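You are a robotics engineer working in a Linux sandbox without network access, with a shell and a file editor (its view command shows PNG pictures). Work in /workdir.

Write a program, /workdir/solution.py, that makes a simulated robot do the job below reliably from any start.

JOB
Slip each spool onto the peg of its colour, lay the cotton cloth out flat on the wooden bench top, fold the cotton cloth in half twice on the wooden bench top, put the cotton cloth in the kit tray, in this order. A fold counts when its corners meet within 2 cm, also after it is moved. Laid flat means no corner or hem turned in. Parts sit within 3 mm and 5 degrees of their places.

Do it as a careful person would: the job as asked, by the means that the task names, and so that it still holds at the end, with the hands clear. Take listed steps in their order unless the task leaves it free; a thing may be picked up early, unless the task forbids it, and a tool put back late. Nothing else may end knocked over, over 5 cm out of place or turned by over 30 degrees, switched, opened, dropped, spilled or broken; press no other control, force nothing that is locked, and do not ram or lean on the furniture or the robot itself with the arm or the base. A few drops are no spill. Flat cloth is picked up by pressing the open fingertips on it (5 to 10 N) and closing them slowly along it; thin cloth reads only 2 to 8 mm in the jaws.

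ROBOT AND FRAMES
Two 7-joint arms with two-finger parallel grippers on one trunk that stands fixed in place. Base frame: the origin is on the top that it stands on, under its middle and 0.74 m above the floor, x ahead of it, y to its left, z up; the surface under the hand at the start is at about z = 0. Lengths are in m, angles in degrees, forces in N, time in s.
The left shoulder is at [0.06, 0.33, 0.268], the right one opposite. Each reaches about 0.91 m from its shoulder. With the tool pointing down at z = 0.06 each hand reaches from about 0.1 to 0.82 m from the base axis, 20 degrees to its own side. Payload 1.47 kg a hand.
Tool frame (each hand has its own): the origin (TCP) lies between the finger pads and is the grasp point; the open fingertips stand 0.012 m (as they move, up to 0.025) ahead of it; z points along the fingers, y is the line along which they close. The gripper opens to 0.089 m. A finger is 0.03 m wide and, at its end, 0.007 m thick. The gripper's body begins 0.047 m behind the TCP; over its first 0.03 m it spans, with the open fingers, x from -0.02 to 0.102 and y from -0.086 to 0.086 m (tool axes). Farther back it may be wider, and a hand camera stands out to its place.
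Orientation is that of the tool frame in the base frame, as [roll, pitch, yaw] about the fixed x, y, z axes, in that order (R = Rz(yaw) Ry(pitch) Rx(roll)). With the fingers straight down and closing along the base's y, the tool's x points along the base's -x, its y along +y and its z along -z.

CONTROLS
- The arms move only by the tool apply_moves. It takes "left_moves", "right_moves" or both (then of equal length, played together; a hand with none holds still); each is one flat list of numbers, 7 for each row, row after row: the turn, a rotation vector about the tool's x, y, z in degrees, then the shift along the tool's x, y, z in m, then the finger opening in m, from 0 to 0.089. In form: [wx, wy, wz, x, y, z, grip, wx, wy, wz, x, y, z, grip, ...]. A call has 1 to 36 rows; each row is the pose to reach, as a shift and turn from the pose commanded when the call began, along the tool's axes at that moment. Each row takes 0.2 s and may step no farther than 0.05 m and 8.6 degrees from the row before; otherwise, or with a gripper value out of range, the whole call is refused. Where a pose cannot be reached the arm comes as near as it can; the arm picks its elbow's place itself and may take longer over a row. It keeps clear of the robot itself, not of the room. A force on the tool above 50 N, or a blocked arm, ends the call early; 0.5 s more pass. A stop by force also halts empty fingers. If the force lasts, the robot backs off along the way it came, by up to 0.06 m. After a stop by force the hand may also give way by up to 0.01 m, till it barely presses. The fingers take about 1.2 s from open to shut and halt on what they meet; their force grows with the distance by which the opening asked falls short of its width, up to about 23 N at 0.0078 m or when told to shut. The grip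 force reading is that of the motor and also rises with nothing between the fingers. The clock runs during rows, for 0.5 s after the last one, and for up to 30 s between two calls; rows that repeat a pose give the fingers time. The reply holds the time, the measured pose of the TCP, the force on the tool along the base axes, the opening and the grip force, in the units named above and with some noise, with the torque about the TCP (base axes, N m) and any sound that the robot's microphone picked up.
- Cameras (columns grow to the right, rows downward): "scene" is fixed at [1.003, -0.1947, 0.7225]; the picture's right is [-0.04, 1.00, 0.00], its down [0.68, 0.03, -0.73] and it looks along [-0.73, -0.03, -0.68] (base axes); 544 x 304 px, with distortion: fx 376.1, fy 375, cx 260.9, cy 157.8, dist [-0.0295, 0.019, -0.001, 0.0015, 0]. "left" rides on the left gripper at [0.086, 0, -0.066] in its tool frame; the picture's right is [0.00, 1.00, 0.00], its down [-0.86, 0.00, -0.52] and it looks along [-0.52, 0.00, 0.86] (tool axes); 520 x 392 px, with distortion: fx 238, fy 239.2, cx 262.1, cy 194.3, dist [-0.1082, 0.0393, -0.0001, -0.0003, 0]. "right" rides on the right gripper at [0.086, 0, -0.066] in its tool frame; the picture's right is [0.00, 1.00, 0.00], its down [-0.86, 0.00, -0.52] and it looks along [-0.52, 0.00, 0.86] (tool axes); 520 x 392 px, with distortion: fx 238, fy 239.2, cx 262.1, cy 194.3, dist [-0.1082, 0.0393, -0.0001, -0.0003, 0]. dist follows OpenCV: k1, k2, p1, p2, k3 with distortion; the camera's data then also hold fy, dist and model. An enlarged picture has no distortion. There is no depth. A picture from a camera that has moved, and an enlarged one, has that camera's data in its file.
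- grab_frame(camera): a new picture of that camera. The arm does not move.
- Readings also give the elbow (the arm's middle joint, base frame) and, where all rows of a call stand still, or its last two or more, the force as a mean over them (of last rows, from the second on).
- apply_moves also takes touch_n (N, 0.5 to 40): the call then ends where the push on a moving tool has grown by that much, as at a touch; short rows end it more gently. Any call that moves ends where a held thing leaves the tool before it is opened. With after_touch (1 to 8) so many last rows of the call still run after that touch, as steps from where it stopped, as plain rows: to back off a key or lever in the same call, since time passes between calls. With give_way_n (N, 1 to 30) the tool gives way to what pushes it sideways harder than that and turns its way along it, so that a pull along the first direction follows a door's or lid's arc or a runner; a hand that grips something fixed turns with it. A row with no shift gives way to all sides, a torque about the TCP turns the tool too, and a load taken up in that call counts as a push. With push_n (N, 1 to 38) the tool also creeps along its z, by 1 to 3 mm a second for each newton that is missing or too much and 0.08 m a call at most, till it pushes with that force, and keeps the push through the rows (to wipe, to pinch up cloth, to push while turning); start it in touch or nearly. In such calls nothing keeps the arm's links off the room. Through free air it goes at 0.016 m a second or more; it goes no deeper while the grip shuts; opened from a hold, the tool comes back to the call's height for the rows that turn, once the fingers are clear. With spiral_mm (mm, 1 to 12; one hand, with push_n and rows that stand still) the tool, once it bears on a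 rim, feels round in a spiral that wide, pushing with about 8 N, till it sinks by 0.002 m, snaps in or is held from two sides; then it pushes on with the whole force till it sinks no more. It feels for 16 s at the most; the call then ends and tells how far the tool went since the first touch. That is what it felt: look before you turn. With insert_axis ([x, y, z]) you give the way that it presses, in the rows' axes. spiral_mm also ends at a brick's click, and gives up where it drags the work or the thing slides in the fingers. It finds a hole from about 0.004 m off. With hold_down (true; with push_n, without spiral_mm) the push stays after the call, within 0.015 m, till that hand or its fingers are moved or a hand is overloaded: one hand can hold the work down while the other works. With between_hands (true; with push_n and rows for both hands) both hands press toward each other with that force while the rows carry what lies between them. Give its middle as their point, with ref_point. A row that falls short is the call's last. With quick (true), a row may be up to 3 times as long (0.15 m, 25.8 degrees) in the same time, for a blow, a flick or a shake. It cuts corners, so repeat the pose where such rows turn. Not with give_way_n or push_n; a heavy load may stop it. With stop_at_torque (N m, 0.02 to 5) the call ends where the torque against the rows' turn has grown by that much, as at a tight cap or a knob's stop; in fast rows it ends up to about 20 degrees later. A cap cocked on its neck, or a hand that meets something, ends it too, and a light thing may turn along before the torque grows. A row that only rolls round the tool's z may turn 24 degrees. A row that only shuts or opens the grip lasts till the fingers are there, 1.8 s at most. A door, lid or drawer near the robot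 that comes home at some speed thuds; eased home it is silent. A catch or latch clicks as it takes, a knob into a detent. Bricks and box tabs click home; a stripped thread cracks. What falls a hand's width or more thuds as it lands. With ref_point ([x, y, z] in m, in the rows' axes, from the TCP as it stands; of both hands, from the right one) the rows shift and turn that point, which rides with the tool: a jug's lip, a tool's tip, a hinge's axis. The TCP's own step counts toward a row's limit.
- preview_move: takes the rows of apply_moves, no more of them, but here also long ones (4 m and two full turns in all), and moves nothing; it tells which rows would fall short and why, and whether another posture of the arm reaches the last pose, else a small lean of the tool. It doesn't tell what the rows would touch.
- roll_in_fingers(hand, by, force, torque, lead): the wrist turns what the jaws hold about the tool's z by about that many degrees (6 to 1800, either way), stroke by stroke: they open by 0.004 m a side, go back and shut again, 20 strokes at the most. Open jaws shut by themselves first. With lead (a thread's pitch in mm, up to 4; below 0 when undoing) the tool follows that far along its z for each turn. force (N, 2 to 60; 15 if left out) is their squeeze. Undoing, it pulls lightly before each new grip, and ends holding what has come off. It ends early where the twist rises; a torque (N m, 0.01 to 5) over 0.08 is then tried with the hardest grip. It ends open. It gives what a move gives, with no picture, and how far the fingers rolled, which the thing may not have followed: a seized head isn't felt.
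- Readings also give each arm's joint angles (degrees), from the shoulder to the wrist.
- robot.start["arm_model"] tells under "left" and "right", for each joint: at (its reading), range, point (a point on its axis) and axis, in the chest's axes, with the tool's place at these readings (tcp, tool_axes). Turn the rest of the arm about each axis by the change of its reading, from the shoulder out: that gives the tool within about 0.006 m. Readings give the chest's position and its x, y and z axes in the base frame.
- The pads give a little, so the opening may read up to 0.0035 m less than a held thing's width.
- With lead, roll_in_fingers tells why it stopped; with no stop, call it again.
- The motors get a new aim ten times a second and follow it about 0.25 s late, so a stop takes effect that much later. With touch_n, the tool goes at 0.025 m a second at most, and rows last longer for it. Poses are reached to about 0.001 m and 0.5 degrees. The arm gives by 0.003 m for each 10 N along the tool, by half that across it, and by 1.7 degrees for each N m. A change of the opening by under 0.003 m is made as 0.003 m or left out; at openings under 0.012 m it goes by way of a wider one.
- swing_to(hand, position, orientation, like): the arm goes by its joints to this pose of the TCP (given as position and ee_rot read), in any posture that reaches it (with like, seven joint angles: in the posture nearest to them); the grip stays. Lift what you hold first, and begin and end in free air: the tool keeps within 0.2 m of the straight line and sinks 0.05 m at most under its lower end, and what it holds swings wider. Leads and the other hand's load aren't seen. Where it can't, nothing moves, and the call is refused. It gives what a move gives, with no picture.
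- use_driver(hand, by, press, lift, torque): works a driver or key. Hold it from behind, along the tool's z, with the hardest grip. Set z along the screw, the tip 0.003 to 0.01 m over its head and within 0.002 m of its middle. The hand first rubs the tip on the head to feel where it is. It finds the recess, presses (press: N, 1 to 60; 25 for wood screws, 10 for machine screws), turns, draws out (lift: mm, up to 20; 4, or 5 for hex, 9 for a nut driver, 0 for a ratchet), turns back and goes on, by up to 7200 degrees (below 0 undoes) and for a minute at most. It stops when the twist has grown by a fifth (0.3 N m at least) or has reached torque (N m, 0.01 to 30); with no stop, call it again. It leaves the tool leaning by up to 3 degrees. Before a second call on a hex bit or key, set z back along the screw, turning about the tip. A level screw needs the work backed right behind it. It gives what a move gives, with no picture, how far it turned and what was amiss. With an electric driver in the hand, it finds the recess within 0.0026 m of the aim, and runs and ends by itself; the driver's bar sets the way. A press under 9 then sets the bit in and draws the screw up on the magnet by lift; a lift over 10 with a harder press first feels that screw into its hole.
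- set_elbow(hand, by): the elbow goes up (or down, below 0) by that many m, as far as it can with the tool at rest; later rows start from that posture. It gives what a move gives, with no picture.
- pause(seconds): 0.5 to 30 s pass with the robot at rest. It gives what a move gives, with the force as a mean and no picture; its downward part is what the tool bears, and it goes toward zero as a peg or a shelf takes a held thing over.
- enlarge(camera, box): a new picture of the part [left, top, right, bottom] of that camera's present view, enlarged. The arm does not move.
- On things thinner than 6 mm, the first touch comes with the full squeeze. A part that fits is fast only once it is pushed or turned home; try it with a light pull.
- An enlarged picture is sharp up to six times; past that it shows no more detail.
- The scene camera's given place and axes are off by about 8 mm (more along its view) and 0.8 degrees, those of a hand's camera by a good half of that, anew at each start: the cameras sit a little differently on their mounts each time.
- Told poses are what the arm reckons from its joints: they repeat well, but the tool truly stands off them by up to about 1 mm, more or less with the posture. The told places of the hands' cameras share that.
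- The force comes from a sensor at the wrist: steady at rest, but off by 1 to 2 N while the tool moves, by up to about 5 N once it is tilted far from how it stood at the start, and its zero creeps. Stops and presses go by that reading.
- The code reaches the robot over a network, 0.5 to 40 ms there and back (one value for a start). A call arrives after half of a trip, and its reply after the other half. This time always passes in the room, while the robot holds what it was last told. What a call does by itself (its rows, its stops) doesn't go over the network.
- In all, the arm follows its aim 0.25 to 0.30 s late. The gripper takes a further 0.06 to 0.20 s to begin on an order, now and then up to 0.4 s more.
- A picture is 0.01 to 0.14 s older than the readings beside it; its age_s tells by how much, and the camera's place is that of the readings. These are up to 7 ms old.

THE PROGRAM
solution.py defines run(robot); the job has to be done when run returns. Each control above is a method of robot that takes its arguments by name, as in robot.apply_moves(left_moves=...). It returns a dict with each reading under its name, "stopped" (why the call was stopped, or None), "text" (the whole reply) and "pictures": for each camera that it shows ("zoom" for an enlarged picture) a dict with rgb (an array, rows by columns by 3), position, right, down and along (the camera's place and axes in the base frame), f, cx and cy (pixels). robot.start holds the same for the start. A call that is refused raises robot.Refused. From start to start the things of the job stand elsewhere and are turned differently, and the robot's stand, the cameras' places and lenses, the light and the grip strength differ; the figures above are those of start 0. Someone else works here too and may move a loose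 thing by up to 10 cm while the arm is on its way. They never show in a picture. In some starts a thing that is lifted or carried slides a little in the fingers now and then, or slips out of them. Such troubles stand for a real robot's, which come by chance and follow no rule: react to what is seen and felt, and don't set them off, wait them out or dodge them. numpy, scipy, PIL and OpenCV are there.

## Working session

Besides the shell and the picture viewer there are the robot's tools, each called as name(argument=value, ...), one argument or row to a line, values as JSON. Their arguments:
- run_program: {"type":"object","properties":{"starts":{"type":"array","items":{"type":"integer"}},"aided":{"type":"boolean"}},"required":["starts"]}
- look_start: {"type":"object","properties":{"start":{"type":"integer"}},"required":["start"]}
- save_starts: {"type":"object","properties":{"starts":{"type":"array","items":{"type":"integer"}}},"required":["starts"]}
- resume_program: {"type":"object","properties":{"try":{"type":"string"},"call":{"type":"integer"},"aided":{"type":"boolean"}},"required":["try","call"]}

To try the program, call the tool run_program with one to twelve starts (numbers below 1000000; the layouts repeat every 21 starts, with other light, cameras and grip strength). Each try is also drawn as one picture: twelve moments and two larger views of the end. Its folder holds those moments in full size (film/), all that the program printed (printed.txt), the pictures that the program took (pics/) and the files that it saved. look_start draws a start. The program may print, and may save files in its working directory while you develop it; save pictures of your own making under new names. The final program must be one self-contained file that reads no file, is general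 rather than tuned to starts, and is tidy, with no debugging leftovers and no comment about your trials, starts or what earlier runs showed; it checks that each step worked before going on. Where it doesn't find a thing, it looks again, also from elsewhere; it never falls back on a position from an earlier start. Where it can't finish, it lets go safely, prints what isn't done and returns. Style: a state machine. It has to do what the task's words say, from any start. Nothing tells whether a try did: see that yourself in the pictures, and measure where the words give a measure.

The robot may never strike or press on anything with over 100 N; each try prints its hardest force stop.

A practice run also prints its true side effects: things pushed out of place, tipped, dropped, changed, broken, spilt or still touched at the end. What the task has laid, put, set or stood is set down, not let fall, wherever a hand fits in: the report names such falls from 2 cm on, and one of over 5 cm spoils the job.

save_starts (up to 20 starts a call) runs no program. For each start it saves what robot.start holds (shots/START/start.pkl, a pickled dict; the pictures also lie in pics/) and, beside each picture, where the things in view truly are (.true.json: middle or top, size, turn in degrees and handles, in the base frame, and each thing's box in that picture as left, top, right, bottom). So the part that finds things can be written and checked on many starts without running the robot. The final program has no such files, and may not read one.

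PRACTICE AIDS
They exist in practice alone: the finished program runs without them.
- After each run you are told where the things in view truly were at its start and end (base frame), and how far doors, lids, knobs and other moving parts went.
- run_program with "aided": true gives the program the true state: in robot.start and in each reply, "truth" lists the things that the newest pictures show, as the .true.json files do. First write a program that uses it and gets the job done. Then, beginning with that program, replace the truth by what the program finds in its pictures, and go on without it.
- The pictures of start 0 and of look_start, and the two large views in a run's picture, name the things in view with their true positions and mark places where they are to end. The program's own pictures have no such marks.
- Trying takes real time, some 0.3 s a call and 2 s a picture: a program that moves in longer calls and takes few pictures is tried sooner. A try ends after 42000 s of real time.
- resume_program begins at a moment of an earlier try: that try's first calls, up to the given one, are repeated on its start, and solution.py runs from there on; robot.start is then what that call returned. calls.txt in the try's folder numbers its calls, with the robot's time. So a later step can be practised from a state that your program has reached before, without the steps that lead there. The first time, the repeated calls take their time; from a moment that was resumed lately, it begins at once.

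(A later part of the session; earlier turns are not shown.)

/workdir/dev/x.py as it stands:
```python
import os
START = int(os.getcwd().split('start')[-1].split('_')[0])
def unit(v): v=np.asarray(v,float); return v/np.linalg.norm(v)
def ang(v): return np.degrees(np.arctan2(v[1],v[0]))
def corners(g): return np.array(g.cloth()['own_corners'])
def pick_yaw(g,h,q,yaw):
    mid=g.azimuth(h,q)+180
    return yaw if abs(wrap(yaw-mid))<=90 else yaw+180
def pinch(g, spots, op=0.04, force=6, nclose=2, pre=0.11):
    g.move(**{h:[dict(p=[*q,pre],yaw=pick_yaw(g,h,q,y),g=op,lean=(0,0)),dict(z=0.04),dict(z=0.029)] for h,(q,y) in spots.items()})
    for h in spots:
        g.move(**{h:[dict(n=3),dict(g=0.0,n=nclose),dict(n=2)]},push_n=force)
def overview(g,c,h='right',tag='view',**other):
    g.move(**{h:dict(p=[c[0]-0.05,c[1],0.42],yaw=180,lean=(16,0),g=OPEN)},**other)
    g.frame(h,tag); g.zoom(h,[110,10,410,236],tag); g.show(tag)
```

```bash
cd /workdir; cat dev/build.sh; cat dev/hooks.py 2>/dev/null | head -120; ls dev; cat /tmp/x.py
```

```text
#!/bin/bash
# build.sh        -> dev/try.py (with hooks) ; build.sh dev -> solution.py with hooks ; build.sh final -> solution.py without
cd /workdir; cat src/*.py dev/hooks.py $2 > dev/try.py
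[ "$1" = dev ] && cp dev/try.py solution.py
[ "$1" = final ] && cat src/*.py > solution.py
true


# ---- development hooks (not part of the final program)
import os, pickle, time, traceback
START = int(os.getcwd().split('start')[-1].split('_')[0])
_LOG = open('log.txt', 'w')
def log(*a): print(' '.join(map(str, a)).replace('np.float64', '').replace('np.', ''), file=_LOG, flush=True)
def print(*a, **k):
    import builtins
    builtins.print(*a, **(k or dict(file=_LOG, flush=True)))
def mm(x): return np.round(np.asarray(x, float) * 1000).astype(int).tolist()
class Dev: t = 0; n = 0; truth = None; t0 = time.time(); tag = ''; job = None; why = None; cloth = None
def tcloth(): return Dev.cloth
def tspread():
    c = np.array(Dev.cloth['own_corners']); d = sorted(dist(a, b) for i, a in enumerate(c) for b in c[:i]); return mm([d[1], d[-1]])
def show(tag=''):
    c = tcloth()
    if c: log('TRUE', tag, 'call', Dev.n, mm(c['own_corners']), 'open', c['lies_open'], 'top', c['top_z'], 'spread', tspread())
_call = Rig.call
def _logged(self, control, **kw):
    r = _call(self, control, **kw)
    Dev.n += 1
    if r.get('truth'):
        Dev.truth = r['truth']; Dev.cloth = next((t for t in Dev.truth if 'cloth' in t['name'] and 'own_corners' in t), Dev.cloth)
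    if 'left_position' in r and not r.get('pictures'):
        opt = ' '.join(f'{k}={v}' for k, v in kw.items() if k not in ('left_moves', 'right_moves', 'like', 'position', 'orientation', 'hand', 'insert_axis'))
        Dev.t = r['time_s']
        for h in HANDS:
            if h + '_moves' in kw or kw.get('hand') == h:
                log(f"  [{Dev.n}] t={r['time_s']} {h[0]}{' swing' * (control == 'swing_to')} p={self.position(h).round(4).tolist()} o={[round(x) for x in self.pose(h)[3:6]]} F={r[h+'_force']} w={self.width(h)} gf={r[h+'_gripper_force']} j={[round(x) for x in self.joints(h)]} {opt} {'STOP '+r['stopped'][:110] if r['stopped'] else ''}")
        if 'spiral_mm' in kw: log('   TEXT', r.get('text', '')[-300:].replace('\n', ' '))
    return r
Rig.call = _logged
_view = Eyes._view
def _view2(self, hand, picture):
    v = _view(self, hand, picture)
    if type(self.rig.robot).__name__ != 'Fake' or os.environ.get('KEEP'):
        pickle.dump(dict(pic=picture, cam=hand, truth=Dev.truth, wood=v.wood, fix=self.fix[hand], r={k: x for k, x in self.rig.now.items() if k not in ('pictures', 'truth', 'text', 'arm_model')}), open(f"k{Dev.n:03d}_{Dev.tag}_{hand}.pkl", 'wb'))
    return v
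Eyes._view = _view2
def explain(rig,balls):
    R=Arm.RADII; out={}
    D=spatial.distance.cdist(balls['left'],balls['right'])-R[:,None]-R; out['arms%s'%(tuple(int(i) for i in np.unravel_index(D.argmin(),D.shape)),)]=D.min()
    out['rack']=(np.linalg.norm(np.maximum(balls['right'][:,:2]-[rig.RACK_FRONT,rig.right_edge-0.015],0),axis=1)-R).min()
    for h,own in balls.items():
        h=h[0]; out[h+'wall']=(own[:,0]-R).min()-rig.REAR_LIMIT
        out[h+'bench']=(np.linalg.norm(np.maximum(own[Arm.PALM,::2]-[rig.front,0],0),axis=1)-R[Arm.PALM]).min()
        out[h+'sway']=rig.ELBOW_SWAY-abs((own[5,:2]-own[2,:2])@perp(unit(own[11,:2]-own[2,:2])))
        D=spatial.distance.cdist(own,rig.things[:,:3])-R[:,None]-rig.things[:,3]; i,j=np.unravel_index(D.argmin(),D.shape); out[f"{h}{i}{'pole' if j<len(Rig.POLE) else 'spool' if j>=len(rig.things)-4 else 'rim'}"]=D.min()
        out[h+'self']=(np.linalg.norm(own[Arm.HAND,None]-own[:3],axis=2)-R[Arm.HAND,None]-R[:3]).min()+0.015
    k=min(out,key=out.get); return f'{k}{out[k]*1000:.0f}'
class Lazy:
    def __init__(s, *a): s.a = a
    def __repr__(s): return explain(*s.a)
_inv, _gap = Arm.inverse, Rig.gap
def _inv2(self, q, position, rot, **k):
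    r = _inv(self, q, position, rot, **k)
    if r is None: Dev.why = f'IK{self.hand[0]}{mm(position)}{np.round(q).astype(int).tolist()}'.replace(' ', '')
    return r
def _gap2(self, balls):
    v = _gap(self, balls)
    if v < 0:
        Dev.why = Lazy(self, dict(balls))
    return v
Arm.inverse, Rig.gap = _inv2, _gap2
def _state(name):
    f = getattr(Job, name)
    def g(self):
        Dev.job = self; Dev.tag = name + (str(dict(spread=0, flat=0, puckered=0, strip=1).get(self.form, 2)) if name == 'inspect' else ''); c0 = time.process_time()
        log('STATE', name, 't', Dev.t, 'real', round(time.time() - Dev.t0))
        if name in globals().get('STOP_AT', ()) or time.time() - Dev.t0 > globals().get('MAX_REAL', 5400): return 'end'
        try:
            r = f(self)
        except Trouble as e:
            log('TROUBLE', e, [f'{x.name}:{x.lineno}' for x in traceback.extract_tb(e.__traceback__)[1:]], Dev.why); show('trouble'); raise
        except Exception:
            log('CRASH', traceback.format_exc()); raise
        if name == 'survey':
            p = self.place; log('SURVEY', 'front', mm(self.rig.front), 'right', mm(self.rig.right_edge), 'tray', mm(p.tray.centre), 'cloth', mm(p.cloth_at), {h: (mm(x[:3]), np.degrees(x[3:]).round(2).tolist()) for h, x in p.eyes.fix.items()})
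        if name == 'mount_spools': log('SPOOLS', [(mm(t['centre']), t['tilt']) for t in Dev.truth or [] if 'spool' in t['name']], 'filled', self.place.tray.filled, 'pegs', mm(list(self.place.tray.pegs.values())))
        if name == 'feel_edge': log('FRONT', round(self.rig.front, 4))
        if name == 'inspect':
            c = self.cloth; fr = c.frame()
            log('SEEN', Dev.tag, 'area', round(c.area / SIZE ** 2, 3), 'cut', int(c.cut.sum()), fr and ('corners', mm(fr[0]), 'sides', mm(np.linalg.norm(fr[0] - np.roll(fr[0], 1, 0), axis=1)), 'gaps', mm(fr[1])), '->', r); show(Dev.tag)
        if time.process_time() - c0 > 5: log('  cpu', round(time.process_time() - c0))
        return r
    setattr(Job, name, g)
for _n in Job.LIMITS: _state(_n)
def _trace(cls, name, say):
    f = getattr(cls, name)
    def g(self, *a, **k):
        try: r = f(self, *a, **k)
        except Trouble: log(name.upper(), 'failed', say(self, None, *a, **k)); raise
        log(name.upper(), say(self, r, *a, **k)); return r
    setattr(cls, name, g)
_w = lambda s: [(s.rig.width(h), s.rig.now[h + '_gripper_force']) for h in HANDS]
_trace(Fingers, 'pinch', lambda s, r, ways, d: ({h: (mm(w['tip'][:2]), round(w['yaw']), np.round(w['lean']).tolist()) for h, w in ways.items()}, _w(s)))
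_trace(Spreading, 'lay_by', lambda s, r, facing, ends: (r, facing, [(mm(ends[h].place), getattr(Dev, 'worths', {}).get(id(ends[h]), 0)) for h in HANDS], mm(s.place.cloth_at) if r else str(Dev.why)))
_trace(Spreading, 'draw', lambda s, r, c, f, t: (r, mm(c.place), round(c.clean, 2), mm(t)))
_trace(Brink, 'clamp', lambda s, r, front, *a: (r, {h: mm(x) for h, x in front.items()}, _w(s)) if r is not False else (r, Dev.why))
_trace(Folding, 'first', lambda s, r, *a: mm(s.place.cloth_at))
_trace(Stowing, 'stow', lambda s, r, *a: (mm(s.place.tray.bay), round(bearing(s.place.tray.along)), s.rig.pose('left')[3:6].round().tolist()))
_trace(Spools, 'slip_on', lambda s, r, peg, tilt: (r, np.round(peg * 1000, 1).tolist(), tilt, round(s.height(), 4)))
_share = hanging_depths
def hanging_depths(view, left, right):
    v = _share(view, left, right); log('HANG', round(np.median(v), 3), 'span', mm(dist(left, right)), 'max', round(v.max(), 3)); show('hang')
    pickle.dump(dict(pic=view.picture, cam='scene', truth=Dev.truth, wood=view.wood, tips=(left, right), r={}), open(f'k{Dev.n:03d}_hang_scene.pkl', 'wb')); return v
_choices = Spreading.choices
def _choices2(self, cloth):
    r = _choices(self, cloth); Dev.worths = {}
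    for k, (w, a, b) in enumerate(r): Dev.worths[id(a)] = Dev.worths[id(b)] = f"{'fresh' if a.jaws < 0.045 else '#'}{k}:{w:.1f}"
    log('CHOICES', 'stale', self.stale, [(round(float(w), 1), mm(a.place), mm(b.place)) for w, a, b in r[:4]]); return r
Spreading.choices = _choices2
_trace(Spools, 'lift_out', lambda s, r, spot: (mm(spot), [(mm(t['centre']), t['tilt'], t['yaw']) for t in Dev.truth or [] if 'spool' in t['name']]))
_trace(Spools, 'stand_up', lambda s, r, spot: (mm(spot), [(mm(t['centre']), t['tilt'], t['yaw']) for t in Dev.truth or [] if 'spool' in t['name']]))
_trace(Spools, 'take', lambda s, r, spot, axis, *a: (r, mm(spot), axis, Dev.why, s.rig.pose(s.hand)[3:6].round().tolist(), [(mm(t['centre']), t['tilt'], t['yaw']) for t in Dev.truth or [] if 'spool' in t['name'] and t['tilt'] > 5]))
_carry = Fingers.carry
def _carry2(self, ways):
    _carry(self, ways)
    if Dev.tag in ('fold_twice', 'stow') and len(ways['left']) == 2 and max(map(self.rig.width, HANDS)) > 0.005 and type(self.rig.robot).__name__ != 'Fake':
a_arms_old.txt
ample.py
b_sight_old.txt
build.sh
chain.py
comp.py
corner.py
dry.py
dryall.sh
e1.py
e10.py
e11.py
e12.py
e13.py
e14.py
e15.py
e16.py
e17.py
e18.py
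e19.py
e2.py
e20.py
e21.py
e22.py
e23.py
e24.py
e25.py
e26.py
e3.py
e38.py
e4.py
e42.py
e5.py
e6.py
e7.py
e8.py
e9.py
edges.py
enter.py
even.py
expc.sh
f1.py
f2.py
fake.py
fake_old.py
flat.py
folds.py
geo.py
hang.py
hang1.py
hang2.py
hem2.py
hemdata.py
hemfit.py
hemshow.py
hooks.py
hooks_old.py
kin.py
kinO.py
kinS.py
kinT.py
kinU.py
kinV.py
l0.py
land.py
lay.py
layers.py
lays.py
layt.py
lib0.py
lib12.py
m1.png
m2.png
mid.py
mont.py
nospools.py
notch.py
off.py
offs.py
over.py
pics.py
resume.py
search2.py
search3.py
segcmp.py
segcmp2.py
seq.py
shear.py
sheet.py
spr.py
spr2.py
spr3.py
stats.py
stopafter.py
stows.py
sum.py
t1.py
t2.py
t3.py
t4.py
t5.py
t6.py
t_cal.py
tags.py
top.py
topple.py
trace.py
try.py
v.png
v1.png
vis.py
why.py
why2.py
world.py
x.py
zc.py
MAX_REAL = 4200
```

```bash
cd /workdir; for r in 044_start101 049_start171 044_start63 052_start189 049_start152 044_start147 057_start191 049_start158; do echo == $r; grep -E "^(STATE (fold|turn|bring|stow)|TRUE|CLAMP|STOW)" runs/$r/log.txt | tail -14 | cut -c1-210 | grep -v "^STATE"; done
```

```text
== 044_start101
TRUE clamp call 170 [[288, -148, 2], [644, -138, 22], [645, -134, 18], [291, -145, 1]] open 0.5 top 0.022 spread [6, 358]
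CLAMP (True, {'right': [644, -143], 'left': [642, 33]}, [(0.0019, 27.9), (0.0024, 28.2)])
TRUE k=.82 call 172 [[288, -148, 2], [355, -139, 89], [349, -132, 88], [291, -145, 1]] open 0.29 top 0.089 spread [9, 110]
TRUE landed call 174 [[288, -148, 2], [290, -137, 36], [282, -132, 32], [291, -145, 1]] open 0.26 top 0.036 spread [10, 36]
TRUE inspect2 call 182 [[288, -148, 2], [278, -145, 1], [276, -140, 2], [291, -146, 1]] open 0.26 top 0.019 spread [5, 16]
TRUE inspect2 call 191 [[609, 30, 2], [618, 28, 2], [617, 25, 3], [605, 29, 1]] open 0.26 top 0.019 spread [4, 13]
TRUE inspect2 call 198 [[640, 34, 0], [649, 32, -2], [648, 29, 4], [636, 32, -1]] open 0.27 top 0.019 spread [7, 13]
CLAMP (True, {'right': [650, -140], 'left': [647, 34]}, [(0.0036, 27.7), (0.0032, 28.1)])
STOW ([324, 280], 92, [-177.0, 2.0, -45.0])
TRUE inspect2 call 213 [[230, 359, 9], [214, 354, 8], [215, 353, 7], [236, 360, 10]] open 0.24 top 0.038 spread [6, 23]
== 049_start171
CLAMP (True, {'right': [645, -145], 'left': [642, 32]}, [(0.0023, 23.0), (0.0023, 23.4)])
TRUE k=.82 call 297 [[353, -131, 88], [355, -139, 91], [290, -146, 1], [291, -147, 1]] open 0.28 top 0.091 spread [9, 111]
TRUE landed call 299 [[293, -131, 29], [298, -138, 35], [290, -146, 1], [291, -147, 1]] open 0.26 top 0.035 spread [10, 36]
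TRUE inspect2 call 307 [[290, -139, 11], [290, -146, 11], [289, -146, 1], [290, -147, 1]] open 0.26 top 0.014 spread [7, 13]
TRUE inspect2 call 318 [[586, 38, 12], [588, 43, 11], [589, 44, 1], [588, 44, 1]] open 0.26 top 0.014 spread [5, 13]
TRUE inspect2 call 327 [[646, 27, 2], [649, 31, 0], [641, 32, -14], [632, 31, -17]] open 0.27 top 0.014 spread [10, 24]
CLAMP (False, arms(15, 22)11)
CLAMP (False, r7pole-3)
CLAMP (True, {'right': [646, -144], 'left': [646, 31]}, [(0.0036, 23.4), (0.0036, 23.1)])
STOW ([320, 332], 67, [157.0, -13.0, -31.0])
TRUE inspect2 call 339 [[271, 452, 7], [264, 452, 7], [269, 450, 16], [281, 436, 22]] open 0.26 top 0.023 spread [9, 28]
== 044_start63
CLAMP (False, l23spool-1)
TRUE clamp call 216 [[289, -369, 5], [297, -365, 4], [649, -361, 16], [641, -361, 15]] open 0.5 top 0.019 spread [9, 360]
CLAMP (True, {'right': [648, -369], 'left': [641, -194]}, [(0.0028, 20.6), (0.0024, 20.5)])
TRUE k=.82 call 218 [[289, -369, 5], [297, -365, 4], [348, -355, 96], [361, -359, 88]] open 0.26 top 0.096 spread [16, 110]
TRUE landed call 220 [[289, -369, 6], [297, -366, 4], [283, -356, 34], [300, -356, 33]] open 0.24 top 0.034 spread [17, 35]
TRUE inspect2 call 228 [[288, -369, 1], [296, -366, 1], [275, -360, 6], [286, -361, 2]] open 0.25 top 0.022 spread [9, 22]
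TRUE inspect2 call 238 [[605, -194, 1], [597, -196, 1], [615, -201, 7], [606, -202, 2]] open 0.26 top 0.019 spread [8, 20]
TRUE inspect2 call 245 [[640, -190, -1], [633, -193, 0], [652, -197, 4], [642, -198, -1]] open 0.27 top 0.019 spread [8, 20]
CLAMP (True, {'right': [647, -370], 'left': [649, -190]}, [(0.0035, 21.0), (0.0038, 20.8)])
STOW ([441, 54], -14, [167.0, -11.0, -44.0])
TRUE inspect2 call 259 [[379, 159, 10], [388, 157, 10], [369, 155, 7], [370, 153, 10]] open 0.24 top 0.03 spread [9, 19]
== 052_start189
CLAMP (False, l23spool-1)
TRUE clamp call 281 [[642, -364, 16], [640, -365, 15], [290, -363, 1], [291, -365, 2]] open 0.49 top 0.02 spread [2, 352]
CLAMP (True, {'right': [645, -373], 'left': [645, -197]}, [(0.0023, 20.4), (0.0023, 19.6)])
TRUE k=.82 call 283 [[356, -357, 90], [356, -356, 91], [290, -363, 1], [291, -365, 2]] open 0.27 top 0.092 spread [2, 112]
TRUE landed call 285 [[300, -358, 33], [298, -357, 33], [289, -364, 1], [290, -366, 1]] open 0.27 top 0.035 spread [2, 34]
TRUE inspect2 call 293 [[291, -367, 2], [291, -365, 9], [289, -364, 1], [290, -367, 1]] open 0.27 top 0.014 spread [3, 8]
TRUE inspect2 call 305 [[591, -183, 2], [589, -184, 7], [592, -185, 1], [591, -182, 1]] open 0.26 top 0.014 spread [2, 7]
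TRUE inspect2 call 314 [[642, -193, -5], [643, -194, 7], [635, -197, -16], [641, -193, -8]] open 0.26 top 0.014 spread [11, 25]
CLAMP (True, {'right': [648, -371], 'left': [646, -196]}, [(0.0033, 19.3), (0.0036, 18.8)])
STOW ([445, 55], -14, [167.0, -11.0, -44.0])
TRUE inspect2 call 330 [[375, 170, 12], [380, 175, 7], [374, 161, 15], [377, 165, 13]] open 0.26 top 0.021 spread [5, 17]
== 049_start152
TRUE clamp call 289 [[643, -138, 15], [292, -148, 1], [286, -145, 1], [640, -136, 12]] open 0.5 top 0.017 spread [7, 357]
CLAMP (True, {'right': [645, -145], 'left': [639, 31]}, [(0.0024, 21.8), (0.0024, 21.5)])
TRUE k=.82 call 291 [[355, -138, 89], [292, -148, 1], [285, -145, 1], [355, -134, 88]] open 0.28 top 0.09 spread [8, 113]
TRUE landed call 293 [[297, -137, 32], [292, -148, 1], [285, -145, 1], [294, -134, 29]] open 0.26 top 0.033 spread [8, 34]
TRUE inspect2 call 302 [[290, -147, 2], [289, -148, 1], [285, -145, 1], [294, -144, 12]] open 0.26 top 0.015 spread [5, 14]
TRUE inspect2 call 314 [[588, 40, 2], [589, 42, 1], [593, 40, 1], [582, 39, 11]] open 0.26 top 0.015 spread [4, 15]
TRUE inspect2 call 323 [[645, 30, -3], [644, 32, -7], [647, 29, -10], [640, 30, 8]] open 0.27 top 0.015 spread [5, 19]
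CLAMP (True, {'right': [648, -144], 'left': [647, 31]}, [(0.0041, 21.9), (0.0035, 22.4)])
STOW ([382, 326], -173, [-172.0, 5.0, -33.0])
TRUE inspect2 call 339 [[276, 406, 12], [280, 405, 18], [276, 398, 18], [280, 411, 7]] open 0.25 top 0.027 spread [8, 17]
== 044_start147
CLAMP (False, l23spool-0)
TRUE clamp call 314 [[288, -369, 1], [644, -362, 16], [644, -364, 18], [291, -367, 13]] open 0.5 top 0.019 spread [13, 356]
CLAMP (True, {'right': [641, -370], 'left': [639, -193]}, [(0.0024, 26.7), (0.0024, 26.1)])
TRUE k=.82 call 316 [[286, -369, 1], [347, -353, 91], [348, -356, 92], [288, -367, 13]] open 0.27 top 0.092 spread [12, 111]
TRUE landed call 318 [[285, -369, 1], [279, -352, 34], [282, -354, 37], [285, -367, 12]] open 0.24 top 0.037 spread [11, 39]
TRUE inspect2 call 326 [[285, -369, 1], [270, -359, 3], [270, -363, 1], [284, -369, 6]] open 0.25 top 0.018 spread [5, 18]
TRUE inspect2 call 336 [[602, -197, 1], [609, -207, 4], [617, -204, 2], [603, -198, 6]] open 0.26 top 0.02 spread [9, 17]
TRUE inspect2 call 343 [[637, -196, -1], [645, -205, 1], [652, -202, -3], [638, -196, 4]] open 0.27 top 0.02 spread [9, 17]
CLAMP (True, {'right': [645, -373], 'left': [649, -196]}, [(0.0032, 26.2), (0.0035, 26.1)])
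STOW ([442, 56], -14, [166.0, -11.0, -44.0])
TRUE inspect2 call 359 [[384, 160, 10], [372, 158, 8], [367, 160, 10], [382, 162, 8]] open 0.26 top 0.024 spread [6, 17]
== 057_start191
TRUE clamp call 182 [[291, -138, 2], [291, -138, 1], [646, -121, 11], [644, -127, 16]] open 0.49 top 0.018 spread [8, 356]
CLAMP (True, {'right': [649, -134], 'left': [641, 42]}, [(0.002, 15.7), (0.0023, 16.5)])
TRUE k=.82 call 184 [[288, -137, 2], [288, -137, 1], [356, -120, 88], [362, -128, 89]] open 0.28 top 0.089 spread [10, 115]
TRUE landed call 186 [[287, -137, 2], [288, -137, 1], [298, -122, 28], [307, -128, 33]] open 0.25 top 0.033 spread [12, 38]
TRUE inspect2 call 194 [[287, -137, 2], [288, -137, 1], [292, -127, 4], [293, -134, 3]] open 0.25 top 0.024 spread [6, 11]
TRUE inspect2 call 205 [[591, 60, 2], [591, 60, 1], [587, 50, 4], [586, 56, 3]] open 0.27 top 0.023 spread [6, 11]
TRUE inspect2 call 214 [[645, 48, -6], [645, 49, -6], [640, 40, 0], [639, 45, -2]] open 0.24 top 0.026 spread [5, 12]
CLAMP (True, {'right': [646, -128], 'left': [646, 48]}, [(0.0041, 18.6), (0.0032, 18.3)])
STOW ([463, 351], -6, [175.0, -4.0, -45.0])
TRUE inspect2 call 228 [[378, 441, 7], [378, 442, 7], [384, 427, 7], [387, 437, 7]] open 0.25 top 0.037 spread [10, 16]
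== 049_start158
TRUE clamp call 233 [[285, -145, 1], [638, -133, 16], [647, -137, 21], [292, -143, 8]] open 0.5 top 0.021 spread [11, 363]
CLAMP (True, {'right': [646, -144], 'left': [641, 33]}, [(0.0023, 27.5), (0.0023, 27.5)])
TRUE k=.82 call 235 [[277, -145, 1], [354, -135, 84], [350, -140, 89], [284, -142, 8]] open 0.27 top 0.09 spread [10, 114]
TRUE landed call 237 [[277, -145, 1], [296, -132, 30], [293, -138, 35], [283, -143, 8]] open 0.25 top 0.035 spread [9, 38]
TRUE inspect2 call 246 [[277, -145, 1], [291, -141, 5], [281, -144, 3], [283, -144, 2]] open 0.25 top 0.016 spread [5, 15]
TRUE inspect2 call 257 [[592, 45, 1], [578, 37, 5], [587, 43, 3], [586, 43, 2]] open 0.27 top 0.016 spread [6, 17]
TRUE inspect2 call 266 [[646, 34, -9], [633, 29, 5], [644, 33, 2], [642, 32, 2]] open 0.26 top 0.016 spread [10, 20]
CLAMP (True, {'right': [647, -140], 'left': [647, 35]}, [(0.003, 27.9), (0.003, 27.9)])
STOW ([426, 333], 160, [161.0, -11.0, -31.0])
TRUE inspect2 call 280 [[366, 449, 11], [380, 446, 17], [368, 449, 9], [367, 450, 10]] open 0.26 top 0.027 spread [2, 16]
```

```bash
cd /workdir; sed -n 120,200p dev/hooks.py; cat dev/resume.py; cat dev/stows.py | head -40; cat src/a_arms.py | sed -n 150,470p
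```

```text
    if Dev.tag in ('fold_twice', 'stow') and len(ways['left']) == 2 and max(map(self.rig.width, HANDS)) > 0.005 and type(self.rig.robot).__name__ != 'Fake':
        self.place.eyes.wide(max(HANDS, key=self.rig.width))
Fingers.carry = _carry2
_trace(Fingers, 'stroke', lambda s, r, corners, centre, pull=0.0: (r, {h: mm(c) for h, c in corners.items()}, 'pull', mm(pull), '' if r else Dev.why))
def _dragged(self, corner, f=Folding.dragged):
    r = f(self, corner); log('DRAGGED', mm(corner), round(float(r) * 1000, 1)); show('k=.82'); return r
Folding.dragged = _dragged
_carry_b = Fingers.carry
def _carry3(self, ways):
    _carry_b(self, ways)
    if Dev.tag == 'fold_twice' and len(ways['left']) == 2 and type(self.rig.robot).__name__ != 'Fake':
        self.place.eyes.wide('right'); show('clamp' if 'by' not in ways['left'][0] else 'landed')
Fingers.carry = _carry3
_carry_c = Fingers.carry
def _carry4(self, ways):
    if Dev.tag == 'spread' and len(ways['left']) == 6 and ways['left'][1].get('rows') == 6:
        rows = (self.rig.plan(ways) or [None])[0]
        log('LAYPATH', [mm(np.array(ways['left'][k]['p'])[::2]) for k in (0, -1)], rows and {h: np.round(min(r, key=lambda x: x[0])[3:6]).tolist() for h, r in rows.items()})
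    _carry_c(self, ways)
Fingers.carry = _carry4


def resumed(robot, folder):
    """A Job for a resumed try, with what the earlier try had found."""
    import glob
    s0 = pickle.load(open(f'/workdir/shots/{START % 21}/start.pkl', 'rb'))
    for k in ('arm_model', 'chest position'):
        if k not in robot.start: robot.start[k] = s0[k]
    if 'left_position' not in robot.start: robot.start.update({k: v for k, v in robot.pause(seconds=0.5).items() if k != 'pictures'})
    job = Dev.job = Job(robot); place = job.place; L = open(folder + '/log.txt').read().split('\n')
    line = [l for l in L if l.startswith('SURVEY')][0]
    job.rig.front, job.rig.right_edge = float([l for l in L if l.startswith('FRONT')][0].split()[1]), int(line.split()[4]) / 1000
    for h in HANDS:
        x = pickle.load(open(sorted(glob.glob(folder + f'/k*_{h}.pkl'))[-1], 'rb'))
        place.eyes.fix[h], place.eyes.wood[h] = x['fix'], x['wood']
        place.eyes.wide(h)
    spools = [l for l in L if l.startswith('SPOOLS')][-1]
    pegs = np.array(eval(spools.split('pegs')[1])) / 1000
    place.tray = Tray(pegs, eval(spools.split('filled')[1].split('pegs')[0]), np.array(eval(line.split('tray')[1].split('cloth')[0])) / 1000 - pegs.mean(0))
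    place.cloth_at = np.array(Dev.cloth['centre'][:2]); job.spreading.laid = True; job.steps = ['haul'] * 2
    return job
import sys,glob,re,numpy as np
for run in sys.argv[1:]:
  for d in sorted(glob.glob(f'/workdir/runs/{run}_start*')):
    L=open(d+'/log.txt').read().split('\n')
    for i,l in enumerate(L):
        if not l.startswith('STOW ('): continue
        bay,yaw,pose=eval(l[5:])
        j=max(k for k in range(i) if L[k].startswith('CLAMP (True')); c=eval(L[j][6:])
        pre=[x for x in L[:j] if x.startswith('TRUE inspect2')][-1]
        seen=next((x for x in L[i:] if x.startswith('SEEN')),''); true=next((x for x in L[i:] if x.startswith('TRUE inspect')),'')
        mv=[x for x in L[j:i] if x.startswith('  [')]
        F=[np.linalg.norm(eval(re.search(r'F=(\[.*?\])',x)[1])[:2]) for x in mv if '] t=' in x and ' l ' in x]
        o=[re.search(r'o=(\[.*?\])',x)[1].replace(' ','') for x in mv[-6:-4]]
        m=re.search(r"'corners', (\[\[.*?\]\])",seen)
        if not m: continue
        C=np.array(eval(m[1])); t=np.array([np.cos(np.radians(pose[0])),np.sin(np.radians(pose[0]))]); s=np.sort((C-bay)@t)
        top=lambda x:int(float(re.search(r'top (\S+)',x)[1])*1000)
        oc=np.array(eval(re.search(r'(\[\[.*?\]\])',pre)[1]))
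        print(d.split('/')[-1].replace('start',''),'top',top(pre),'->',top(true),'ends',s.round().astype(int).tolist(),'len',round(s[2:].mean()-s[:2].mean()),'w',[int(w*1e4) for w,_ in c[2]],'F',np.round(F[:-1]).astype(int).tolist(),*o,'preC',(oc[:,0]-c[1]['left'][0]).tolist(), 'stop' if any('STOP' in x for x in mv) else '')
            top = pose[:3] - self.LENGTH * along - self.point[0]
            out = unit(top[:2])
            wrist = np.array([np.linalg.norm(top[:2]), top[2]]) - 0.076 * unit([-along[2], along[:2] @ out])
            span = np.linalg.norm(wrist)
            opening = np.arccos(np.clip((span ** 2 - 0.0347) / (0.5954 * span), -1, 1))
            back = np.degrees(np.arctan2(wrist[1], wrist[0]) + opening) - 79.8
            if span > 0.632:
                pose[4:6] += 2 * out
            elif back > recline or span < 0.146:
                pose[4:6] -= 2 * out
            else:
                break
        return pose


class Rig:
    """Moves the two arms through waypoints, after playing each path through on the arm model.

    A pose is [x, y, z, yaw, lean_x, lean_y, opening]. A waypoint is a dict of what changes:
    p (place), tip (place of the fingertips), z, by (shift), yaw, lean, grip; rows and step slow it down; ease lets the tool lean.
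    """
    REAR_LIMIT = -0.175
    RACK_FRONT = 0.08
    ELBOW_SWAY = 0.14
    SWING_HEIGHT = 0.16
    POLE = np.array([[0.0, 0.0, z, r] for z, r in [(.04, .06), (.1, .06)] + [(z, .03) for z in np.arange(.15, .9, .04)]])

    def __init__(self, robot):
        self.robot = robot
        self.now = robot.start
        chest = np.array(self.now['chest position'])
        self.arm = {h: Arm(h, self.now['arm_model'][h], chest) for h in HANDS}
        self.grip = {h: min(self.width(h), OPEN) for h in HANDS}
        self.front, self.right_edge = 0.75, -0.47
        self.things = self.POLE
        self.barred = []

    def call(self, control, **arguments):
        try:
            reply = getattr(self.robot, control)(**arguments)
        except self.robot.Refused as refusal:
            raise Trouble(f'{control} was refused: {refusal}')
        if 'left_position' in reply:
            self.now = reply
        return reply

    def position(self, hand):
        return np.array(self.now[hand + '_position'], float)

    def axes(self, hand):
        return Rotation.from_euler('xyz', self.now[hand + '_ee_rot'], degrees=True).as_matrix()

    def joints(self, hand):
        return np.array(self.now[hand + '_joint angles'], float)

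    def width(self, hand):
        return self.now[hand + '_width']

    def borne(self, hand):
        """The upward force on the tool."""
        return self.now[hand + '_force'][2]

    def empty(self, hand):
        """Whether the fingers are shut on nothing."""
        return self.grip[hand] < 0.004 and self.width(hand) < 0.001

    def pose(self, hand):
        rot = self.axes(hand)
        lean = unit(rot[:2, 2]) * np.degrees(np.arccos(np.clip(-rot[2, 2], -1, 1)))
        upright = DOWN @ tool_axes(0, *lean).T @ rot @ DOWN
        return np.array([*self.position(hand), bearing(upright[:, 0]), *lean, self.grip[hand]])

    def state(self):
        return {h: (self.pose(h), self.joints(h)) for h in HANDS}

    def _next_pose(self, hand, pose, way, recline):
        arm, goal = self.arm[hand], pose.copy()
        aim = np.add(way.get('p', way.get('tip', goal[:3])), way.get('by', 0.0))
        aim[2] = way.get('z', aim[2])
        goal[4:6] = way.get('lean', goal[4:6])
        goal[6] = way.get('grip', goal[6])
        goal[3] += wrap(way.get('yaw', goal[3]) - goal[3])
        for _ in range(2 if way.get('ease') else 0):
            goal[:3] = aim - ('tip' in way) * fingertips(goal)
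            goal = arm.ease(goal, recline)
        goal[:3] = aim - ('tip' in way) * fingertips(goal)
        return goal

    def pose_at(self, hand, way, recline=29):
        """The pose at a waypoint, whatever the pose before it."""
        return self._next_pose(hand, np.r_[self.pose(hand)[:4], 0, 0, self.grip[hand]], way, recline)

    def gap(self, balls):
        """How far the arms are from each other, from the bench and what stands on it, from the wall and rack behind, and from swaying out."""
        radii = Arm.RADII
        apart = spatial.distance.cdist(balls['left'], balls['right']) - radii[:, None] - radii - 0.012
        apart[Arm.HAND, Arm.HAND] += 0.012
        gaps = [apart.min()]
        beside = np.maximum(balls['right'][:, :2] - [self.RACK_FRONT, self.right_edge - 0.015], 0)
        gaps.append((np.linalg.norm(beside, axis=1) - radii).min())
        for own in balls.values():
            gaps.append((own[:, 0] - radii).min() - self.REAR_LIMIT)
            gaps.append((np.linalg.norm(np.maximum(own[Arm.PALM, ::2] - [self.front, 0], 0), axis=1) - radii[Arm.PALM]).min())
            gaps.append(self.ELBOW_SWAY - abs((own[5, :2] - own[2, :2]) @ perp(unit(own[11, :2] - own[2, :2]))))
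            gaps.append((spatial.distance.cdist(own, self.things[:, :3]) - radii[:, None] - self.things[:, 3]).min())
            gaps.append((np.linalg.norm(own[Arm.HAND, None] - own[:3], axis=2) - radii[Arm.HAND, None] - radii[:3]).min() + 0.015)
        return min(gaps)

    @contextlib.contextmanager
    def minding(self, balls):
        """For a while, paths keep clear of these balls too."""
        before, self.things = self.things, np.vstack([self.things, balls])
        try:
            yield
        finally:
            self.things = before

    def plan(self, ways, state=None, margin=True):
        """Rows for the hands and the state after them, or None if the path cannot be followed safely.

        Paths are chosen with a margin, so that small errors in the state do not bar them later.
        """
        ways = {h: [w] if isinstance(w, dict) else w for h, w in ways.items()}
        eased = any(way.get('ease') for own in ways.values() for way in own)
        for recline in (29, 21, 12) if eased else (29,):
            planned = self._play(ways, dict(state or self.state()), recline, margin)
            if planned:
                return planned
        return None

    def _play(self, ways, state, recline, margin, step=0.047, turn=7.7):
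        balls = {h: self.arm[h].balls(state[h][1], state[h][0][6]) for h in HANDS}
        least = min(0.0, self.gap(balls) - 0.004) - (0 if margin else 0.008)
        slack = {h: np.maximum(self.arm[h].excess(state[h][1], margin) + 2, 0) for h in ways}
        rows = {h: [] for h in ways}
        for index in range(max(map(len, ways.values()))):
            legs, count = {}, 1
            for hand, own in ways.items():
                way = own[index] if index < len(own) else {}
                pose = state[hand][0]
                change = self._next_pose(hand, pose, way, recline) - pose
                swept = 10 * turn_between(*(tool_axes(*(pose + t * change)[3:6]) for t in (0.45, 0.55)))
                count = max(count, way.get('rows', 1), int(np.ceil(swept / turn)),
                            int(np.ceil(np.linalg.norm(change[:3]) / way.get('step', step))))
                legs[hand] = pose, change
            for k in range(1, count + 1):
                for hand, (pose, change) in legs.items():
                    row = pose + change * k / count
                    rows[hand].append(row)
                    if k % 2 == 0 or k == count:
                        q = self.arm[hand].inverse(state[hand][1], row[:3], tool_axes(*row[3:6]))
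                        if q is None or np.any(self.arm[hand].excess(q, margin) > slack[hand]):
                            return None
                        state[hand] = row, q
                        balls[hand] = self.arm[hand].balls(q, row[6])
                if (k % 2 == 0 or k == count) and self.gap(balls) < least:
                    return None
        return rows, state

    def can(self, *stages, state=None):
        """The state after these stages of waypoints, or None."""
        state = state or self.state()
        for ways in stages:
            planned = self.plan(ways, state)
            if planned is None:
                return None
            state = planned[1]
        return state

    def move(self, ways, **options):
        """Follows the waypoints, going on if a thing reported lost is still held. Returns why the motion was stopped, or None."""
        planned = self.plan(ways) or self.plan(ways, margin=False)
        if planned is None:
            raise Trouble('no safe path')
        rows, alarms = {hand: np.array(own) for hand, own in planned[0].items()}, 0
        while any(map(len, rows.values())):
            stopped, done = self._send({hand: own[:36] for hand, own in rows.items()}, options), 36
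            if stopped:
                alarms += 1
                if 'left the tool' not in stopped or alarms > 3 or any(map(self.empty, rows)):
                    return stopped
                done = sum(np.linalg.norm(own[:36, :3] - self.position(hand), axis=1) for hand, own in rows.items()).argmin()
            rows = {hand: own[done:] for hand, own in rows.items()}
        return None

    def _send(self, rows, options):
        moves = {}
        for hand, own in rows.items():
            rot, here, flat = self.axes(hand), self.position(hand), []
            for row in own:
                flat += [*Rotation.from_matrix(rot.T @ tool_axes(*row[3:6])).as_rotvec(degrees=True),
                         *(rot.T @ (row[:3] - here)), np.clip(row[6], 0, OPEN)]
            moves[hand + '_moves'] = [round(float(x), 5) for x in flat]
        stopped = self.call('apply_moves', **moves, **options)['stopped']
        for hand, own in rows.items():
            self.grip[hand] = min(self.width(hand), OPEN) if stopped and own[-1][6] > 0.01 else own[-1][6]
        if not stopped and 'push_n' not in options and any(dist(self.position(hand), own[-1][:3]) > 0.015 for hand, own in rows.items()):
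            return 'the arm fell short'
        return stopped

    def go(self, ways, **options):
        stopped = self.move(ways, **options)
        if stopped:
            raise Trouble(stopped)

    def set_jaws(self, hands, grip):
        self._send({hand: np.array([[*self.pose(hand)[:6], grip]] * 2) for hand in hands}, {})

    def posture(self, hand, pose):
        """Joints for the pose with the elbow up, or None."""
        arm = self.arm[hand]
        wrist = pose[:3] - Arm.LENGTH * tool_axes(*pose[3:6])[:, 2]
        azimuth = arm.azimuth(wrist)
        q = [-SIDE[hand] * azimuth, -15, 0, 125, 0, 65, 0]
        for share in np.linspace(1, 0, 1 + int(np.linalg.norm(pose[4:6]) / 25), endpoint=False)[::-1]:
            rot = tool_axes(azimuth + 180, *(share * pose[4:6]))
            q = arm.inverse(q, wrist + Arm.LENGTH * rot[:, 2], rot, steps=25, free=np.arange(7) != 2)
            if q is None:
                return None
        q[6] = wrap(q[6] + SIDE[hand] * (pose[3] - azimuth - 180))
        return q if np.all(arm.excess(q) < 0) else None

    def gap_in(self, state):
        return self.gap({h: self.arm[h].balls(q, pose[6]) for h, (pose, q) in state.items()})

    def stance(self, ways, spare=0.0):
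        """The state with the hands at these waypoints and the elbows up, or None if that is not safe."""
        for recline in (29, 21, 12) if any(way.get('ease') for way in ways.values()) else (29,):
            state = self.state()
            for hand, way in ways.items():
                pose = self.pose_at(hand, way, recline)
                state[hand] = pose, self.posture(hand, pose)
            if all(q is not None for _, q in state.values()) and self.gap_in(state) >= spare:
                return state
        return None

    def _swung(self, swings, state):
        """The state after these swings, given as (hand, pose, joints), or None if one of them is not safe."""
        state = dict(state)
        least = min(0.0, self.gap_in(state) - 0.004)
        for hand, pose, last in swings:
            if any(hand == other and np.abs(last - q).max() < 4 for other, q in self.barred):
                return None
            first = state[hand][1]
            for share in np.linspace(0.1, 1, 10):
                state[hand] = pose, first + share * (last - first)
                if self.gap_in(state) < least:
                    return None
        return state

    def swing(self, hand, pose, q):
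        """Returns whether the robot found a way there; where it did not, it is not asked again."""
        orientation = Rotation.from_matrix(tool_axes(*pose[3:6])).as_euler('xyz', degrees=True)
        try:
            reply = self.call('swing_to', hand=hand, position=pose[:3].tolist(), orientation=orientation.tolist(), like=q.tolist())
        except Trouble:
            self.barred.append((hand, q))
            return False
        if reply['stopped']:
            raise Trouble(reply['stopped'])
        return True

    def _lifts(self, hands, z):
        """Stages that take those of the hands up that are lower than z, and the state after them."""
        stages, state = [], self.state()
        for hand in hands:
            if state[hand][0][2] < z - 0.01:
                outward = 0.04 * towards(self.arm[hand].azimuth(state[hand][0]))
                for more in ({}, dict(lean=(0, 0)), dict(by=[*-outward, 0]), dict(by=[*outward, 0])):
                    stage = {hand: dict(z=z, ease=True, **more)}
                    after = self.can(stage, state=state)
                    if after:
                        stages, state = stages + [stage], after
                        break
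        return stages, state

    def rise(self, hands, z):
        """Lifts low hands. One that is stopped on its way up draws back towards its own side."""
        for stage in self._lifts(hands, z)[0]:
            stopped = self.move(stage)
            if stopped:
                self.move({hand: dict(by=[0, 0.07 * SIDE[hand], 0.01]) for hand in stage})
                raise Trouble(stopped)

    def reach(self, ways, *stages):
        """Takes empty hands through free air to these waypoints, elbows up, if the stages can follow. Returns whether it did."""
        goal = self.stance(ways)
        if not goal or not self.can(*stages, state=goal):
            return False
        final = {h: dict(p=goal[h][0][:3], yaw=goal[h][0][3], lean=goal[h][0][4:6], grip=goal[h][0][6]) for h in ways}
        after = self.can(final)
        if not (after and all(np.abs(after[h][1] - goal[h][1]).max() < 14 for h in ways) and self.can(*stages, state=after)):
            route = self._route(final, stages)
            if route is None:
                return False
            self.rise(final, self.SWING_HEIGHT)
            if not all(self.swing(*swing) for swing in route):
                return self.reach(ways, *stages)
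        final = {h: way for h, way in final.items() if dist(self.position(h), way['p']) > 0.003 or abs(self.grip[h] - way['grip']) > 0.002
                 or turn_between(self.axes(h), tool_axes(way['yaw'], *way['lean'])) > 2}
        if final:
            self.go(final)
        return True

    def _route(self, final, stages):
        """Swings that end near these waypoints, if need be by way of a roomy pose in front of the arm, or None."""
        state = self._lifts(final, self.SWING_HEIGHT)[1]
        roomy = {h: np.array([0.52, 0.33 * SIDE[h], 0.28, 180, 0, 0, self.grip[h]]) for h in final}
        for back in (0.0, 0.06, -0.06):
            near = self.stance({h: dict(way, by=[*(-back * towards(self.arm[h].azimuth(way['p']))), 0], z=max(way['p'][2], self.SWING_HEIGHT),
                                        ease=way['p'][2] < self.SWING_HEIGHT) for h, way in final.items()})
            if not near or not self.can(final, *stages, state=near):
                continue
            moving = [h for h in final if np.abs(state[h][1] - near[h][1]).max() > 3]
            moving.sort(key=lambda h: -dist(near[h][0][:2], self.arm[OTHER[h]].base))
            for count, order in itertools.product(range(len(moving) + 1), itertools.permutations(moving)):
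                for detour in itertools.permutations(moving, count):
                    route = [(h, roomy[h], self.posture(h, roomy[h])) for h in detour] + [(h, *near[h]) for h in order]
                    if self._swung(route, state):
                        return route
        return None
```

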